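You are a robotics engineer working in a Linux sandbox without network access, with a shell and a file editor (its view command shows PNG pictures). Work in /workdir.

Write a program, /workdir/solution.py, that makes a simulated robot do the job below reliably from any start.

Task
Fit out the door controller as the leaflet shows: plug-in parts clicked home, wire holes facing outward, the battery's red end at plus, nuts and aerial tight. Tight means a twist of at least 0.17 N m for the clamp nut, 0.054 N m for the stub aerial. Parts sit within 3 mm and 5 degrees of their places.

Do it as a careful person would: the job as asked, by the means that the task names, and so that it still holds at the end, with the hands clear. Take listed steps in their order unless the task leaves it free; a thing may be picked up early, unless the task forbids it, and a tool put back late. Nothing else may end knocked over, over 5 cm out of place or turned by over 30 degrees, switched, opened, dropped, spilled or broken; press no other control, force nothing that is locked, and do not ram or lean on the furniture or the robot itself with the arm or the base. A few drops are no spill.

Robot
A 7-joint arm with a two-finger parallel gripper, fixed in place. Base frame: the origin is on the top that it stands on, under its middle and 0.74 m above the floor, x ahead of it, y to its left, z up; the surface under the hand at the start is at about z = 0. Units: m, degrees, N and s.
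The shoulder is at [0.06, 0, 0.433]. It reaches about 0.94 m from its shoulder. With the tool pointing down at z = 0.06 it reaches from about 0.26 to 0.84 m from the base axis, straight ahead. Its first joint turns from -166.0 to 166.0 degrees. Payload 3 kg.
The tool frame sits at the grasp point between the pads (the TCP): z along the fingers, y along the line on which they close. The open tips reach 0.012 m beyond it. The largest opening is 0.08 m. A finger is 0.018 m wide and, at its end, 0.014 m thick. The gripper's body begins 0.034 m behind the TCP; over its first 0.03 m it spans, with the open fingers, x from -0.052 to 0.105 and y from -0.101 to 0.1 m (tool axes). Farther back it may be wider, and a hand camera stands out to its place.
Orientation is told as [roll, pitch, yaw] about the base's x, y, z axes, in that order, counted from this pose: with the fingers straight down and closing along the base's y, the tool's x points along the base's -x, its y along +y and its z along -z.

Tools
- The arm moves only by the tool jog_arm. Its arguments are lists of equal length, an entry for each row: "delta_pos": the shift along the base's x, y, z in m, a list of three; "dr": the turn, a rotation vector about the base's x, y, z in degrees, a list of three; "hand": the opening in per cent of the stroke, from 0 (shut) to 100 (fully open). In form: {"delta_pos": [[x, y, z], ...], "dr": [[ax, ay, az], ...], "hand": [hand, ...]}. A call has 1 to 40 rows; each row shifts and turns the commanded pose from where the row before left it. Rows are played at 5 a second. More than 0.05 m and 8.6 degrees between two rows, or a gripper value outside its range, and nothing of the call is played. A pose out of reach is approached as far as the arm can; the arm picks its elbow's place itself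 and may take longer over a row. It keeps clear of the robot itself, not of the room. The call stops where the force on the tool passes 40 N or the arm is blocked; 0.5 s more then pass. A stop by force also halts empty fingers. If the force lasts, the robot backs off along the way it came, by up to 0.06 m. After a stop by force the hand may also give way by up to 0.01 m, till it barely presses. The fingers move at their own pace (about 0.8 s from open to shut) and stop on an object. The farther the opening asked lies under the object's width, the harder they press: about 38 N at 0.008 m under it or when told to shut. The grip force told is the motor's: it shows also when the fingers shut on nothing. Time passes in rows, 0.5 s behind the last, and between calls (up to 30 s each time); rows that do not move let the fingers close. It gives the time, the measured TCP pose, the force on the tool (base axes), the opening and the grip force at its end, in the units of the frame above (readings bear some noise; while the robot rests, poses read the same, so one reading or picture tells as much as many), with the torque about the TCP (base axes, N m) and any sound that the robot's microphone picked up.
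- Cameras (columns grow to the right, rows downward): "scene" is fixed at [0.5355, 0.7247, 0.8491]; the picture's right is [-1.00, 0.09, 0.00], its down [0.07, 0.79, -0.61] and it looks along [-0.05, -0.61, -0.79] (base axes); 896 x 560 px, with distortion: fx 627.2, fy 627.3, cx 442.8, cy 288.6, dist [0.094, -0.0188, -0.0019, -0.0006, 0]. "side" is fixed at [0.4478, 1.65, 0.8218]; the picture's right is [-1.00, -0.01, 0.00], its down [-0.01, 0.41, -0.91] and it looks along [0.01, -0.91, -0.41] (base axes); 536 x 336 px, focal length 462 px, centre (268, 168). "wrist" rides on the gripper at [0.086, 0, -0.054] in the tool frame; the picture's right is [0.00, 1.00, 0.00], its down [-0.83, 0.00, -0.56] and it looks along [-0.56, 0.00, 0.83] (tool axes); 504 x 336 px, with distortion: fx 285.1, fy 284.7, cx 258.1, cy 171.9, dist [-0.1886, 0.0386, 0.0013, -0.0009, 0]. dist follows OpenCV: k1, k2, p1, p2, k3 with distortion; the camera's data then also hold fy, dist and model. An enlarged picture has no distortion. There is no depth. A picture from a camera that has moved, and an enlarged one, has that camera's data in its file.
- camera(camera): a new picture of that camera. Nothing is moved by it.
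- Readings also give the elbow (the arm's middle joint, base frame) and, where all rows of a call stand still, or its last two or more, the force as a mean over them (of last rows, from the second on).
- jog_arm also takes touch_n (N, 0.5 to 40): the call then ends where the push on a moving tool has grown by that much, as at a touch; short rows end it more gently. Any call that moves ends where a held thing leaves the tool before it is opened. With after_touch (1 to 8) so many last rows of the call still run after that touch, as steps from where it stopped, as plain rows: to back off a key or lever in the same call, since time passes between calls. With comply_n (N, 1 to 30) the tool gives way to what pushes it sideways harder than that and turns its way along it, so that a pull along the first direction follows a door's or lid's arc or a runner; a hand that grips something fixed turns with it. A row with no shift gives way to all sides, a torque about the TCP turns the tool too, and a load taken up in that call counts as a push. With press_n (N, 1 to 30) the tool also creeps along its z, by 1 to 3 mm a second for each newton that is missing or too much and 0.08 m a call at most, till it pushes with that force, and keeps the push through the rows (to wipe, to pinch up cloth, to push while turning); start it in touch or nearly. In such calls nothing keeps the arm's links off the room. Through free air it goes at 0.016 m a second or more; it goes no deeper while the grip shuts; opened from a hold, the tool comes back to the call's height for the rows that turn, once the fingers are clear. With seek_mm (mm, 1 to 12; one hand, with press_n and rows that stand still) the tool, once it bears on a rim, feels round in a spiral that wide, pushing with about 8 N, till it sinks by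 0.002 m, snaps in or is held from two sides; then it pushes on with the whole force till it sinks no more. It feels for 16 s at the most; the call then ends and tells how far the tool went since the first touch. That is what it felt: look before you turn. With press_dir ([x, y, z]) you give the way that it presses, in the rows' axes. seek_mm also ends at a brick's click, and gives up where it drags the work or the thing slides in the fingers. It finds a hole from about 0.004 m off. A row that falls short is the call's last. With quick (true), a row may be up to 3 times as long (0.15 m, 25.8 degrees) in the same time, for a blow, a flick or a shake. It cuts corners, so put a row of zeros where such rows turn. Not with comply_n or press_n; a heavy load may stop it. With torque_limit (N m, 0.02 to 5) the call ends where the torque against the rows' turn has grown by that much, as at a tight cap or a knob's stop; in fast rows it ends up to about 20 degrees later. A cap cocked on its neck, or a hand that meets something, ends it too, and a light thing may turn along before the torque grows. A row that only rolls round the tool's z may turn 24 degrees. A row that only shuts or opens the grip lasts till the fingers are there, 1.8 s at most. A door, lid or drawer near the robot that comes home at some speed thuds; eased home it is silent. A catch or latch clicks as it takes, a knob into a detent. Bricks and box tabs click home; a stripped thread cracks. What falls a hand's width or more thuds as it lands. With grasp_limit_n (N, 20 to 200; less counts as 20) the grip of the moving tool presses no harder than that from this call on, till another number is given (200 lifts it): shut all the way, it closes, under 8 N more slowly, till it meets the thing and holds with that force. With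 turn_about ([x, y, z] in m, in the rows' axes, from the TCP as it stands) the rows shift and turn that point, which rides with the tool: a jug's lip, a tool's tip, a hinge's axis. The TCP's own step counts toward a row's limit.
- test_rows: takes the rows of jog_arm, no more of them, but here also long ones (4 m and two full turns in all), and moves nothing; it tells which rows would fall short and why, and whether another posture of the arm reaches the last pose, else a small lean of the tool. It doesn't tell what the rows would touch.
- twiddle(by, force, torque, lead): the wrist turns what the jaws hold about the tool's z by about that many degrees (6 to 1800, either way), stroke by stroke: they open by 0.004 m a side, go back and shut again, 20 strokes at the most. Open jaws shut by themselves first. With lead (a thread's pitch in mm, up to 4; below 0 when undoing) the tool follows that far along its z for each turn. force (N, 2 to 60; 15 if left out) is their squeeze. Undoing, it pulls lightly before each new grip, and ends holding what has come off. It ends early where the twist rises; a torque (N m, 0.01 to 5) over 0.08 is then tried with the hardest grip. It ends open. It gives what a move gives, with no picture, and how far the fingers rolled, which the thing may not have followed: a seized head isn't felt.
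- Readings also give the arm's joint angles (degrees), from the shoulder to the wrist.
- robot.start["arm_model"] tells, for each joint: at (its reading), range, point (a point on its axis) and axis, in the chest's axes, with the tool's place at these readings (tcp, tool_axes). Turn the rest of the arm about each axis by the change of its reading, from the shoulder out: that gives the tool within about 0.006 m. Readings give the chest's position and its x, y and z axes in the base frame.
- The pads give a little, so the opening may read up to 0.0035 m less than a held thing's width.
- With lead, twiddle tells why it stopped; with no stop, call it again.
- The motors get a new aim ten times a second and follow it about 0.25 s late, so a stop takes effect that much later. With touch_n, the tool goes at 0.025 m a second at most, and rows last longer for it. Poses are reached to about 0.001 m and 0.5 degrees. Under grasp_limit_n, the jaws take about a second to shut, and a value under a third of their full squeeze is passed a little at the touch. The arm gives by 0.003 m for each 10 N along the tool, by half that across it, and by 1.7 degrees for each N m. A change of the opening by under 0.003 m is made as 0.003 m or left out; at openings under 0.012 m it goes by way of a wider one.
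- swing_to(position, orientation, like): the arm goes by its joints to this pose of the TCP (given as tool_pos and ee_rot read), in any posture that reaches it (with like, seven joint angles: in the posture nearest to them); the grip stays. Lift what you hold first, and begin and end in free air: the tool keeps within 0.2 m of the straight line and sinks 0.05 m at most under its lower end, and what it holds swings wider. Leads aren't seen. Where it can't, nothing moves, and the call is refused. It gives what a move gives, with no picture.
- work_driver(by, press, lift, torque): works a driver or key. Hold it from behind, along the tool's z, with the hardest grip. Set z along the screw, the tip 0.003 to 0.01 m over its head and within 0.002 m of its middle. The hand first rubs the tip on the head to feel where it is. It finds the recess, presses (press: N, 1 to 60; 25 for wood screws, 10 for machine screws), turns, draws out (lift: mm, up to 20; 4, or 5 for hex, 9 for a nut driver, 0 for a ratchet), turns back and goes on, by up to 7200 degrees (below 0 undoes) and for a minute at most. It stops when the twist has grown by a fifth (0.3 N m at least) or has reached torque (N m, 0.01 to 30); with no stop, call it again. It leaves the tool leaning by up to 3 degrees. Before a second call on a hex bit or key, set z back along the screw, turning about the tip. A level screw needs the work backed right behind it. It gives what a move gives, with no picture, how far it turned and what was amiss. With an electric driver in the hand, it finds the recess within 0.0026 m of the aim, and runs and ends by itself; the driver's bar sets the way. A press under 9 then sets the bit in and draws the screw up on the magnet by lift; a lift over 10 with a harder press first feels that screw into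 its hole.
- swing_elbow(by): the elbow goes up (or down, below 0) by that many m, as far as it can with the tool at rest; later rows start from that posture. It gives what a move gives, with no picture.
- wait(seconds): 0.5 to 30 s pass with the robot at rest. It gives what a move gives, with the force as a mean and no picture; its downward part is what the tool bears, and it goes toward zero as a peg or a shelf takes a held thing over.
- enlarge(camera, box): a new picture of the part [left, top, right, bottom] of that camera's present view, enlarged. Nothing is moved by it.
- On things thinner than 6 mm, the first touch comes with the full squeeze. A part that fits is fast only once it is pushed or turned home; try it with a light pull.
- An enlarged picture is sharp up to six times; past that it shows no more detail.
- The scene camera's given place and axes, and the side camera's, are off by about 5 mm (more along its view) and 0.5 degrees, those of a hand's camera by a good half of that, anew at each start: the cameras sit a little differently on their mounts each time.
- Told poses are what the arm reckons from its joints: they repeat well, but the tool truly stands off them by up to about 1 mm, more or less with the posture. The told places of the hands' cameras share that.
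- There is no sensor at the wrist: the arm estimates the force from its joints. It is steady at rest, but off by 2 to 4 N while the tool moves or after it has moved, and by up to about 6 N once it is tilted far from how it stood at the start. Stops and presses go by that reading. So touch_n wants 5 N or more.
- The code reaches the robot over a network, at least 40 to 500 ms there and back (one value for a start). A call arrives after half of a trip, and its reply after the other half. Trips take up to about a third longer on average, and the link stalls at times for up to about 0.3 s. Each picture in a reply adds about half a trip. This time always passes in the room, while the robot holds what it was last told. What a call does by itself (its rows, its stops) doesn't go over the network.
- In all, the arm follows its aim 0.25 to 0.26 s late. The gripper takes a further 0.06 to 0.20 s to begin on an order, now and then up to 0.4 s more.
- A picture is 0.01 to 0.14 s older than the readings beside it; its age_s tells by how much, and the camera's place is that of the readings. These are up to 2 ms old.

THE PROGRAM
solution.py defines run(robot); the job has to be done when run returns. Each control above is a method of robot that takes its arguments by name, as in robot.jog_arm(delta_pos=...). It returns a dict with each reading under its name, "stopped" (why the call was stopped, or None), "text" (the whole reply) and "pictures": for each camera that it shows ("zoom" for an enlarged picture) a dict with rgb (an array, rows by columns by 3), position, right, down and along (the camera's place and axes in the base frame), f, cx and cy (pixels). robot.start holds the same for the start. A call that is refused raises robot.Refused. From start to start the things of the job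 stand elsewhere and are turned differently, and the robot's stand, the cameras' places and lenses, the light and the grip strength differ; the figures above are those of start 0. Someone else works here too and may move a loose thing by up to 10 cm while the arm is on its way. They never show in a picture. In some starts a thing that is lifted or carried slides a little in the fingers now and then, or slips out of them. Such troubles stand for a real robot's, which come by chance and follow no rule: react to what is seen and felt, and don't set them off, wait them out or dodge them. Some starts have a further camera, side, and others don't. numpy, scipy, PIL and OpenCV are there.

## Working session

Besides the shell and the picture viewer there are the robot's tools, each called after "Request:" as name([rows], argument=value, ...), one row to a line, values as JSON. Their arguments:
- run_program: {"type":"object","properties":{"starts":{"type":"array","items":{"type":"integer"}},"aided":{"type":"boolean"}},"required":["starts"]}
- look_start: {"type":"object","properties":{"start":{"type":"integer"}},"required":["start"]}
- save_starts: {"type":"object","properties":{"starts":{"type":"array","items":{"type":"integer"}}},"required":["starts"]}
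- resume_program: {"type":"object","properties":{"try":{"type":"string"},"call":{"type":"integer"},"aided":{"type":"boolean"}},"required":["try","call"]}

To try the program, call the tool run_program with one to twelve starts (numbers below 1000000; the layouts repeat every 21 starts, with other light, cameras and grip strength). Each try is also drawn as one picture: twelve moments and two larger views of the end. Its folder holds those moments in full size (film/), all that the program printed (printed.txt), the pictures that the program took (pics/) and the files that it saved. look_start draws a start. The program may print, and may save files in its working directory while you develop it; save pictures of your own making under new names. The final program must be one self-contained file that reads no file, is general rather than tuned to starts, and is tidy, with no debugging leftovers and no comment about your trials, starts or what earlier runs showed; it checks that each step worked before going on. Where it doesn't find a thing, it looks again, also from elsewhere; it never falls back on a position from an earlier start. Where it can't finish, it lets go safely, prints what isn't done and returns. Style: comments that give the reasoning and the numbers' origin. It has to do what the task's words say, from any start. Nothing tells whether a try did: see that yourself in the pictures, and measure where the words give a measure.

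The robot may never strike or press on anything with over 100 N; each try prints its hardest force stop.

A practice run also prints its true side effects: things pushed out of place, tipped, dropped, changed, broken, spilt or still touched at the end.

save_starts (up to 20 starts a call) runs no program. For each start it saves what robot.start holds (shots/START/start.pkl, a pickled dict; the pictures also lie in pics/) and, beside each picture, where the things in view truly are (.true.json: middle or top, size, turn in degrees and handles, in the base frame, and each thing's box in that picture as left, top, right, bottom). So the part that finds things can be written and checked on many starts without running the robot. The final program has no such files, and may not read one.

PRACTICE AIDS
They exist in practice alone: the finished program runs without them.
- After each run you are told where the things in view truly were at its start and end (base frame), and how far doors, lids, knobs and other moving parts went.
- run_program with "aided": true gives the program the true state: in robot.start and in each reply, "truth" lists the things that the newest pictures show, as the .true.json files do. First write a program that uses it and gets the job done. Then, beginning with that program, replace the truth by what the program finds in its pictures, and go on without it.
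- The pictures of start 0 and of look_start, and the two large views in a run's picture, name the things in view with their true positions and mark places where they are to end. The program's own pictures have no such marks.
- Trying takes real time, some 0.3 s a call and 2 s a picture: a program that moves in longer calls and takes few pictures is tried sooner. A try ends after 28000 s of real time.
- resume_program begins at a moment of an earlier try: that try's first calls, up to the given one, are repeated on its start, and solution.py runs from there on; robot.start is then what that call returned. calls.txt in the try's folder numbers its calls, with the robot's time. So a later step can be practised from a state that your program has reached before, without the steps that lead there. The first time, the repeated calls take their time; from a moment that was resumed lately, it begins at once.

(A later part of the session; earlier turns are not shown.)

View /workdir/v/m1.png

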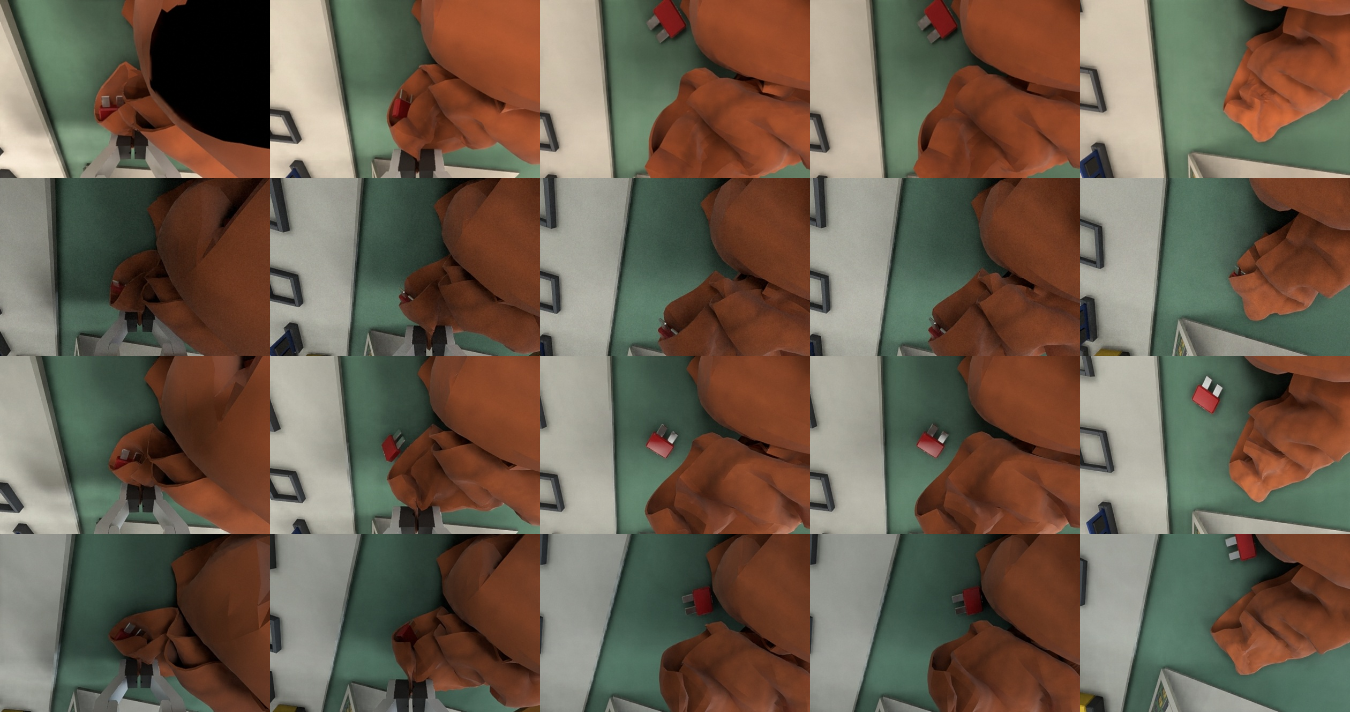

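```bash
cd /workdir && ls && wc -l src/*
```

```text
__pycache__
ba.py
bak
dbg.py
devlib.py
ds.py
dv.py
e1.py
e2.py
e3.py
e4.py
fake.py
fk.py
fk.sh
lg.py
mk.sh
mont.py
ortho.py
pics
runs
shots
snap.sh
solution.py
src
st1.py
start0
sub.py
t1.py
t10.py
t11.py
t12.py
t13.py
t14.py
t15.py
t16.py
t17.py
t18.py
t19.py
t2.py
t20.py
t21.py
t22.py
t23.py
t24.py
t25.py
t26.py
t27.py
t28.py
t29.py
t3.py
t30.py
t31.py
t32.py
t33.py
t34.py
t35.py
t36.py
t37.py
t38.py
t39.py
t4.py
t40.py
t41.py
t42.py
t43.py
t44.py
t45.py
t46.py
t47.py
t48.py
t49.py
t5.py
t50.py
t51.py
t52.py
t53.py
t54.py
t55.py
t56.py
t57.py
t58.py
t59.py
t6.py
t60.py
t61.py
t62.py
t63.py
t64.py
t65.py
t66.py
t7.py
t8.py
t9.py
tmp
truth.py
v
x_cloth.py
x_cloth2.py
x_first.py
x_late.py
x_sel.py
x_stock.py
   197 src/a_geometry.py
   149 src/b_models.py
   135 src/c_vision.py
   108 src/d_kinematics.py
   183 src/e_room.py
   192 src/f_arm.py
   122 src/g_board.py
   222 src/h_parts.py
   118 src/i_table.py
   274 src/j_bench.py
   316 src/k_plan.py
   498 src/m_job.py
  2514 total
```

```bash
cd /workdir && cat src/k_plan.py
```

```text
# ---------------------------------------------------------------- choosing grasps

# The pad's face in the tool's x and z: its middle and half its size.
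PAD_MIDDLE, PAD_HALF = 3 * MM, 8.75 * MM
# How much wider than the part the jaws stand: to take it, and to let go of it between neighbours.
TAKING, LEAVING = 0.008, 0.004
STEEPEST = 62  # degrees; with more lean the hand would meet the table before the fingers do


class Grasps:
    """All ways to hold a kind of part: TCP poses in its frame, turned in steps of 5 degrees about the closing axis."""

    def __init__(self, kind):
        rows = []
        for group, ((axis, block), sign, angle) in enumerate(itertools.product(kind.grips, (1, -1), range(0, 360, 5))):
            size, centre = np.r_[block[:2], block[3] - block[2]] * MM, Z * np.mean(block[2:]) * MM
            up = X if axis[2] else Z
            side, along = np.cross(up, axis), turn(axis, angle) @ -up
            R = np.c_[np.cross(sign * axis, along), sign * axis, along]
            extents = abs(size @ side), size @ up
            face = np.array([u * extents[0] * side + v * extents[1] * up for u, v in itertools.product(np.linspace(-0.45, 0.45, 10), repeat=2)])
            # The pads may sit off the face's middle, towards the hand, to keep the finger tips off the ground.
            offsets = []
            for direction, extent in zip((side, up), extents):
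                steps = np.arange(0, extent / 2 + 1.4 * PAD_HALF, np.clip(extent / 7, MM, 6 * MM))
                square = abs(along @ direction) < 0.2
                offsets.append(np.outer(np.r_[steps, -steps[1:]] if square else -np.sign(along @ direction) * steps, direction))
            pads = (offsets[0][:, None] + offsets[1]).reshape(-1, 3)
            touched = (np.abs((face - pads[:, None]) @ R[:, ::2]) < PAD_HALF).all(-1)
            area = extents[0] * extents[1] / (170 * MM ** 2)
            share = np.minimum(touched.mean(1) * max(area, 1), 1)
            # A grip far from the middle lets the part's weight, or the push into its seat, turn it between the pads.
            lever = touched @ face / np.maximum(touched.sum(1), 1)[:, None]
            lever = np.abs(lever @ side) + 0.3 * np.abs(lever @ up)
            palm = (kind.shape.corners @ along).min() - (centre + pads) @ along + PAD_MIDDLE > -0.028
            cost = 0.8 * (1 - share) ** 2 + 25 * lever + 0.3 * max(1 - area, 0)
            for k in np.flatnonzero((share > 0.2) & palm):
                rows.append((pose(centre + pads[k] - PAD_MIDDLE * along, R), size @ axis, group, cost[k]))
        self.T, self.width, self.group, self.cost = (np.array(column) for column in zip(*rows))


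grasps = functools.cache(Grasps)


def spread(width, slack):
    """The opening round a part. Under 12 mm the jaws would go by way of a wider one."""
    return max(width + slack, 0.013)


def crowding(room, T, width, opening, shut_room=None):
    """A cost for each TCP pose: zero with plenty of room round hand and fingers, infinite where they would touch."""
    cost = np.full(len(T), np.inf)
    i = np.flatnonzero(room.gap(T, np.vstack([fingers(opening, FINGER.corners), HAND_OUTLINE]), 1) > 0.0007)
    i = i[room.gap(T[i], fingers(opening, FINGER_SKIN), 1) > 0.0007]
    i = i[(shut_room or room).gap(T[i], fingers(width, FINGER_SKIN[FINGER_SKIN[:, 1] < 3 * MM]), 0) > 0.0005]
    body = room.gap(T[i], HAND_SKIN, 5)
    i, body = i[body > 0.0025], body[body > 0.0025]
    tips = room.gap(T[i], fingers(opening, FINGER_SKIN[FINGER_SKIN[:, 2] > -0.012]), 3)
    cost[i] = 0.3 * np.clip(1 - tips / 0.003, 0, 1) + 0.5 * np.clip(1 - body / 0.012, 0, 1) ** 2
    return cost


def fit(room, ways, T, slack, allowed=True, shut_room=None, reach=True):
    """The cost of each grasp on a part at T (one pose, or one for each grasp)."""
    hands = T @ ways.T
    cost = np.full(len(hands), np.inf, np.float32)
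    usable = allowed & (hands[:, 2, 2] < -np.cos(np.radians(STEEPEST))) & (np.abs(hands[:, 2, 1]) < 0.4)
    for width in np.unique(ways.width[usable]):
        i = np.flatnonzero(usable & (ways.width == width))
        cost[i] = crowding(room, hands[i], width, spread(width, slack), shut_room)
    i = np.flatnonzero(np.isfinite(cost))
    if reach and len(i):
        # Grasps of one attitude lie within a few mm of each other, so the arm is tried for the farthest of them.
        i = i[np.argsort(-np.linalg.norm(hands[i, :3, 3] - room.joints.shoulder, axis=1))]
        _, first, member = np.unique(ways.group[i], return_index=True, return_inverse=True)
        cost[i] += room.reach(hands[i[first]])[1][member]
    return cost


def tipped(kind, ways, T, degrees):
    """For each grasp, the part's pose when it is set down short of T by a tilt that spares the hand as much lean."""
    hands = T @ ways.T
    axes = hands[:, :3, 1] * np.sign(hands[:, 2, :1])
    poses = np.tile(T, (len(hands), 1, 1))
    poses[:, :3, :3] = Rotation.from_rotvec(np.radians(degrees) * axes).as_matrix() @ T[:3, :3]
    poses[:, :3, 3] = apply(T, kind.shape.middle) - poses[:, :3, :3] @ kind.shape.middle
    return grounded(kind.shape, poses, apply(T, kind.shape.corners)[:, 2].min())


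class Stage:
    """A way to lay a part down on open ground, and what each grasp costs there to put it and to take it."""

    # A part that is let go up to 10 degrees short of its rest falls into it; the narrowest, a plug's nose, tips at 14.
    TILTS = np.array([0, 5, 10])

    def __init__(self, kind, T, guess=None):
        self.kind, self.T, self.sure = kind, T, False
        if guess:
            self.put, self.take = guess.put, guess.take

    def work_out(self, room, allowed=True, reach=True):
        ways = grasps(self.kind)
        self.take = fit(room, ways, self.T, TAKING, allowed, reach=reach)
        leaning = allowed & ((self.T @ ways.T)[:, 2, 2] > -0.87)
        puts = [self.take] + [fit(room, ways, tipped(self.kind, ways, self.T, tilt), TAKING, leaning, reach=reach) + 0.003 * tilt ** 2 for tilt in self.TILTS[1:]]
        self.put, self.tilt, self.sure = np.min(puts, 0), self.TILTS[np.argmin(puts, 0)], reach
        if not reach:
            # Until the arm has been tried on it, a stage is taken to cost a little more than a good one does.
            self.put, self.take = self.put + 0.3, self.take + 0.3
        return self


@functools.cache
def open_stages(kind):
    """The part's rests on an empty table. A fuse or card on its blades is no rest."""
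    empty = Room(None, (0, 0))
    rests = [up for up in kind.rests if up[2] < 1 or kind not in (RED_FUSE, PURPLE_FUSE, CARD)]
    return [Stage(kind, grounded(kind.shape, pose(-upright(up) @ kind.shape.middle, upright(up)), 0)).work_out(empty, reach=False) for up in rests]


def stages_for(kind, room, board, spots):
    """The ways to lay a part down for a new grasp: at the open spots, and for the card across the wide nests."""
    stages = [Stage(kind, pose(spot, turn(Z, yaw)) @ stage.T, stage) for spot in spots for yaw in range(0, 360, 30) for stage in open_stages(kind)]
    # Flat on the table, the card is too low for pads that lean far enough to stand it up. Its chips, 19.6 mm up, bridge a nest.
    for (_, x, y, _, width, top), yaw in itertools.product(NESTS if kind is CARD else (), (90, -90)):
        if width > 10:
            T = board @ pose(np.array([x, y, top + 2.6]) * MM, turn(Z, yaw) @ upright(Y)) @ pose(-Z * 19.6 * MM)
            stages.append(Stage(kind, T).work_out(room, reach=False))
    return stages


def variants(kind, T):
    """The poses that describe the same part; for a round one, starting from that with its x level."""
    if kind.same is ALL_ROUND and abs(T[2, 2]) < 0.998:
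        T = T @ pose(R=turn(Z, -np.degrees(np.arctan2(T[2, 0], T[2, 1]))))
    return [T @ S for S in kind.same]


def seat_costs(kind, room, seat):
    """The cost of each grasp for the move into the seat, for each of the poses in which the part fits it."""
    ways = grasps(kind)
    lean = np.degrees(np.arccos(np.abs(ways.T[:, 2, 2]).clip(0, 1)))
    if kind.fixing == 'screw':
        # The wrist turns about the tool's own axis, so that has to be the thread's.
        allowed = (lean < 1) & (np.hypot(ways.T[:, 0, 3], ways.T[:, 1, 3]) < 0.1 * MM)
    else:
        allowed = lean < (STEEPEST if kind.fixing == 'click' else 21)
    seats = [seat @ S for S in kind.same]
    return seats, np.array([fit(room, ways, T, LEAVING, allowed) + lean / 70 for T in seats], np.float32)


# hand is the TCP pose at which the jaws shut, from `opening` to about `width`; grasp is that pose in the part's frame.
# goal is the part's next pose, in its seat if `seats`; it is None where the part is only to be brought into the open.
Move = collections.namedtuple('Move', 'hand width opening grasp goal seats')


def reluctance(hands, shunned):
    """A cost for being like one of the TCP poses that have failed before."""
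    return sum((0.7 * (np.abs(hands - hand) < [0.2, 0.2, 0.2, 0.012]).all((1, 2)) for hand in shunned), np.zeros(len(hands)))


def plan(part, room, room_with, seat, stages, shunned, stops_left):
    """The first move of the cheapest way to take a part to its seat, laying it down at most `stops_left` times; or None."""
    kind, ways = part.kind, grasps(part.kind)
    seats, into = seat_costs(kind, room, seat)
    into += [reluctance(T @ ways.T, shunned) for T in seats]
    starts = variants(kind, part.T)
    out = np.array([fit(room_with, ways, T, TAKING, shut_room=room) + reluctance(T @ ways.T, shunned) for T in starts])
    own, seated = (ways.cost + 1).astype(np.float32), into.min(0)
    for _ in range(60):
        put, take = np.array([stage.put for stage in stages]), np.array([stage.take for stage in stages])
        # held[n][g] is the cost from holding the part by grasp g to its seat with at most n stops, lying[n][k] from stage k.
        held, lying = [seated], []
        for _ in range(stops_left):
            lying.append((take + (own + held[-1])).min(1))
            held.append(np.minimum(seated, (put + lying[-1][:, None]).min(0)))
        total = out + own + held[-1]
        if not np.isfinite(total.min()):
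            return None
        start, first = np.unravel_index(total.argmin(), total.shape)
        g, stops = first, []
        for n in reversed(range(stops_left)):
            if held[n + 1][g] >= seated[g]:
                break
            stops.append(stages[(put[:, g] + lying[n]).argmin()])
            g = (stops[-1].take + own + held[n]).argmin()
        doubtful = [stage for stage in stops if not stage.sure]
        if not doubtful:
            goal = tipped(kind, ways, stops[0].T, stops[0].tilt[first])[first] if stops else seats[into[:, first].argmin()]
            width, grasp = ways.width[first], ways.T[first]
            return Move(starts[start] @ grasp, width, spread(width, TAKING), grasp, goal, not stops)
        stage = doubtful[0].work_out(room, np.isfinite(doubtful[0].put))
        stage.put += reluctance(stage.T @ ways.T, shunned)
    return None


def snatch(part, room, room_with, shunned):
    """A move that only gets a part out of a tight place, the hand turned and tilted in any way that fits in there; or None.

    The pads need not meet its faces squarely: they turn it to themselves, or hold it by two corners.
    """
    shape = part.kind.shape
    rims = [(piece, piece.rim(max(shape.radius / 9, 1.5 * MM))) for piece in shape.pieces]
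    # A point on an edge is listed once for each of the faces that meet there.
    faces = [(rim, piece.planes, np.nonzero(np.abs(rim @ piece.planes[:, :3].T + piece.planes[:, 3]) < 0.01 * MM)) for piece, rim in rims]
    points = apply(part.T, np.vstack([rim[i] for rim, _, (i, _) in faces])) - part.middle
    normals = np.vstack([planes[k, :3] for _, planes, (_, k) in faces]) @ part.T[:3, :3].T
    offsets = np.linspace(-1, 1, 13) * max(shape.radius - 0.005, 0.009)
    backs = np.array([-1.5, 0, 1, 2, 3, 4, 5, 6, 7, 8, 9, 10, 12, 14]) * MM + max(points[:, 2].max() - 0.012, 0)
    attitudes = list(itertools.product(range(0, 360, 10), (0, 5, 15, 30, 45, -5, -15, -30), (0, 10, -10, 15, -15, 20, -20)))
    turns, rows = np.array([spin(2, yaw) @ spin(1, lean) @ spin(0, roll) @ DOWN for yaw, lean, roll in attitudes]), []
    for k, ((_, lean, roll), R) in enumerate(zip(attitudes, turns)):
        # The part's extent between the fingers, for each place of the pads: of all of it, and with the pads' last few mm left out.
        # A face that slopes by over 40 degrees would be squeezed out from between them, and so gives no firm hold.
        sides = np.zeros((3, 2, len(offsets), len(backs)))
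        for (n, (rim, tip, square)), (m, s) in itertools.product(enumerate(((-1, -1, 0), (1.5, 1.5, 0.76), (0, 5, 0))), enumerate((1, -1))):
            x, y, z = (points[s * normals @ R[:, 1] >= square] @ R).T
            inside = (np.abs(x - offsets[:, None, None]) < PAD_HALF - rim * MM) & (z + backs[:, None] < PAD_HALF - tip * MM)
            sides[n, m] = np.where(inside, s * y, -1).max(-1, initial=-1)
        width, firm, deep = sides.sum(1).clip(0)
        askew = np.degrees(np.arccos(np.abs(R[:, 1] @ part.T[:3, :3]).max()))
        # Where the part is widest at the pads' very rim, the squeeze tends to drive it out; a long one swings wide as it turns.
        cost = (150 * (width - firm) + 0.5 * (1 - deep / np.maximum(width, MM)) + 20 * (np.abs(offsets)[:, None] + np.abs(backs))
                + askew * shape.radius + abs(lean) / 200 + abs(roll) / 50)
        i, j = np.nonzero((firm > 0.7 * width) & (firm > 0.004) & (width < 0.06))
        tcp = np.c_[offsets[i], (sides[0, 0] - sides[0, 1])[i, j] / 2, -backs[j] - PAD_MIDDLE]
        rows.append(np.c_[cost[i, j], width[i, j], part.middle + tcp @ R.T, np.full(len(i), k)])
    rows = np.vstack(rows)
    # Dearer moves than this need a poor hold and a strained arm together.
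    rows, best, least = rows[rows[:, 0].argsort()], None, 2.5
    for chunk in np.array_split(rows, len(rows) // 6000 + 1):
        hands = np.tile(pose(), (len(chunk), 1, 1))
        hands[:, :3, 3], hands[:, :3, :3] = chunk[:, 2:5], turns[chunk[:, 5].astype(int)]
        own, widths = chunk[:, 0] + reluctance(hands, shunned), np.round(chunk[:, 1] / 0.002) * 0.002
        for width, slack in itertools.product(np.unique(widths[own < least]), (0.016, 0.01, 0.006)):
            i = np.flatnonzero((widths == width) & (own < least))
            cost = own[i] + crowding(room_with, hands[i], 0.7 * width, spread(width, slack), room) + 0.15 * (slack < TAKING)
            i, cost = i[cost < least], cost[cost < least]
            if len(i):
                cost += room.reach(hands[i])[1]
                if cost.min() < least:
                    hand, least = hands[i[cost.argmin()]], cost.min()
                    best = Move(hand, width, spread(width, slack), inv(part.T) @ hand, None, False)
    return best


# hand is the TCP pose at which one finger's tip touches the part's top, and way the shift that draws it along from there.
Drag = collections.namedtuple('Drag', 'hand opening way')


def drag(part, room, room_with, on_table, shunned):
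    """A way to draw a part that cannot be gripped 60 mm further into the open; or None. on_table tells that of points."""
    shape, rows = part.kind.shape, []
    corners = apply(part.T, shape.corners)
    rim = corners[corners[:, 2] > corners[:, 2].max() - 1.5 * MM]
    top = np.r_[rim[:, :2].mean(0), rim[:, 2].max()]
    # The tip goes onto the top's middle, or half way from there to its rim.
    offsets = [0 * Z] + [(rim[(rim @ way).argmax()] - top) * [0.5, 0.5, 0] for way in spin(2, np.arange(45, 360, 90)) @ X]
    # Either finger of the open jaws reaches 47 mm further to one side than the shut jaws do.
    for (opening, side), yaw, lean, roll in itertools.product(((0, 1), (STROKE, 1), (STROKE, -1)), range(0, 360, 5),
                                                              (0, 10, 25, 45, -15), (0, 10, -10, 35, -35)):
        R = spin(2, yaw) @ spin(1, lean) @ spin(0, roll) @ DOWN
        finger = (FINGER.corners + Y * opening / 2) * [1, side, 1] @ R.T
        tcp = top - finger[finger[:, 2] < finger[:, 2].min() + MM].mean(0)
        rows += [(pose(tcp + offset, R), opening, abs(lean) / 100 + abs(roll) / 70 + 30 * np.linalg.norm(offset)) for offset in offsets]
    hands, openings, own = (np.array(column) for column in zip(*rows))

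    def cost(scene, i, shift):
        T, total = pose(shift + 2 * MM * Z) @ hands[i], np.zeros(len(i))
        for opening in (0, STROKE):
            total[openings[i] == opening] = crowding(scene, T[openings[i] == opening], opening, opening)
        for j in np.array_split(np.flatnonzero(np.isfinite(total)), 10):
            total[j] += room.reach(T[j])[1]
        return total

    own += cost(room_with, np.arange(len(hands)), 0 * Z) + reluctance(hands, shunned)
    best, ways = np.argsort(own)[:60], 0.06 * spin(2, np.arange(0, 360, 20)) @ X
    gain = room.ease(top + ways) - room.ease(top)
    for way in ways[np.argsort(-gain)[:(gain > 0).sum()]]:
        path = np.outer(np.arange(1, 7) / 6, way)
        if on_table(top + way) and room.gap(np.array([shifted(part.T, d) for d in path]), shape.skin[0], 2).min() > -1.5 * MM:
            total = own[best] + np.max([cost(room, best, d) for d in path], 0)
            if np.isfinite(total.min()):
                return Drag(hands[best[total.argmin()]], openings[best[total.argmin()]], way)
    return None


PINCH = 0.04  # the opening from which the jaws gather cloth


def peel(spot, room, solid, inside):
    """A way to fold back the cloth over a spot: the TCP pose of the pinch, and the shift that lays it aside; or None.

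    solid is the room without cloth, and inside tells how far points lie inside a cloth's rim.
    """
    bearings = np.arange(0, 360, 10)
    outs = spin(2, bearings) @ X
    # 40 mm away the pads do not catch the part itself. A flap's free end is where the cloth round about is lowest.
    sites = (spot + 0.04 * outs) * [1, 1, 0]
    sites[:, 2] = solid.height(sites, 8) + 0.016
    own = 20 * np.abs(inside(sites) - 0.015) + 10 * room.height(sites, 30)
    inward, rows = unit(inside(spot + 0.02 * outs) @ outs), []
    for k in np.flatnonzero((inside(sites) > 0.006) & (inside(spot + 0.02 * outs) > 0)):
        for side, askew, lean in itertools.product((0, 180), (0, 15, -15, 30, -30), (0, 15, -15)):
            hand = pose(sites[k], spin(2, bearings[k] + side + askew) @ spin(1, lean) @ DOWN)
            # Nothing may end 50 mm out of its place.
            rows.append((hand, 0.04 * unit(outs[k] + inward), own[k] + (abs(askew) + abs(lean)) / 150))
    if not rows:
        return None
    hands, ways, cost = (np.array(column) for column in zip(*rows))
    for T in (hands, np.array([shifted(hand, way + Z * 0.015) for hand, way in zip(hands, ways)])):
        # The hand may brush the cloth, whose height is only guessed.
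        cost += crowding(solid, T, 0, PINCH) + room.reach(T)[1] + 40 * np.maximum(0.005 - room.gap(T, HAND_SKIN, 5), 0)
    return (hands[cost.argmin()], ways[cost.argmin()]) if cost.min() < 4 else None
```

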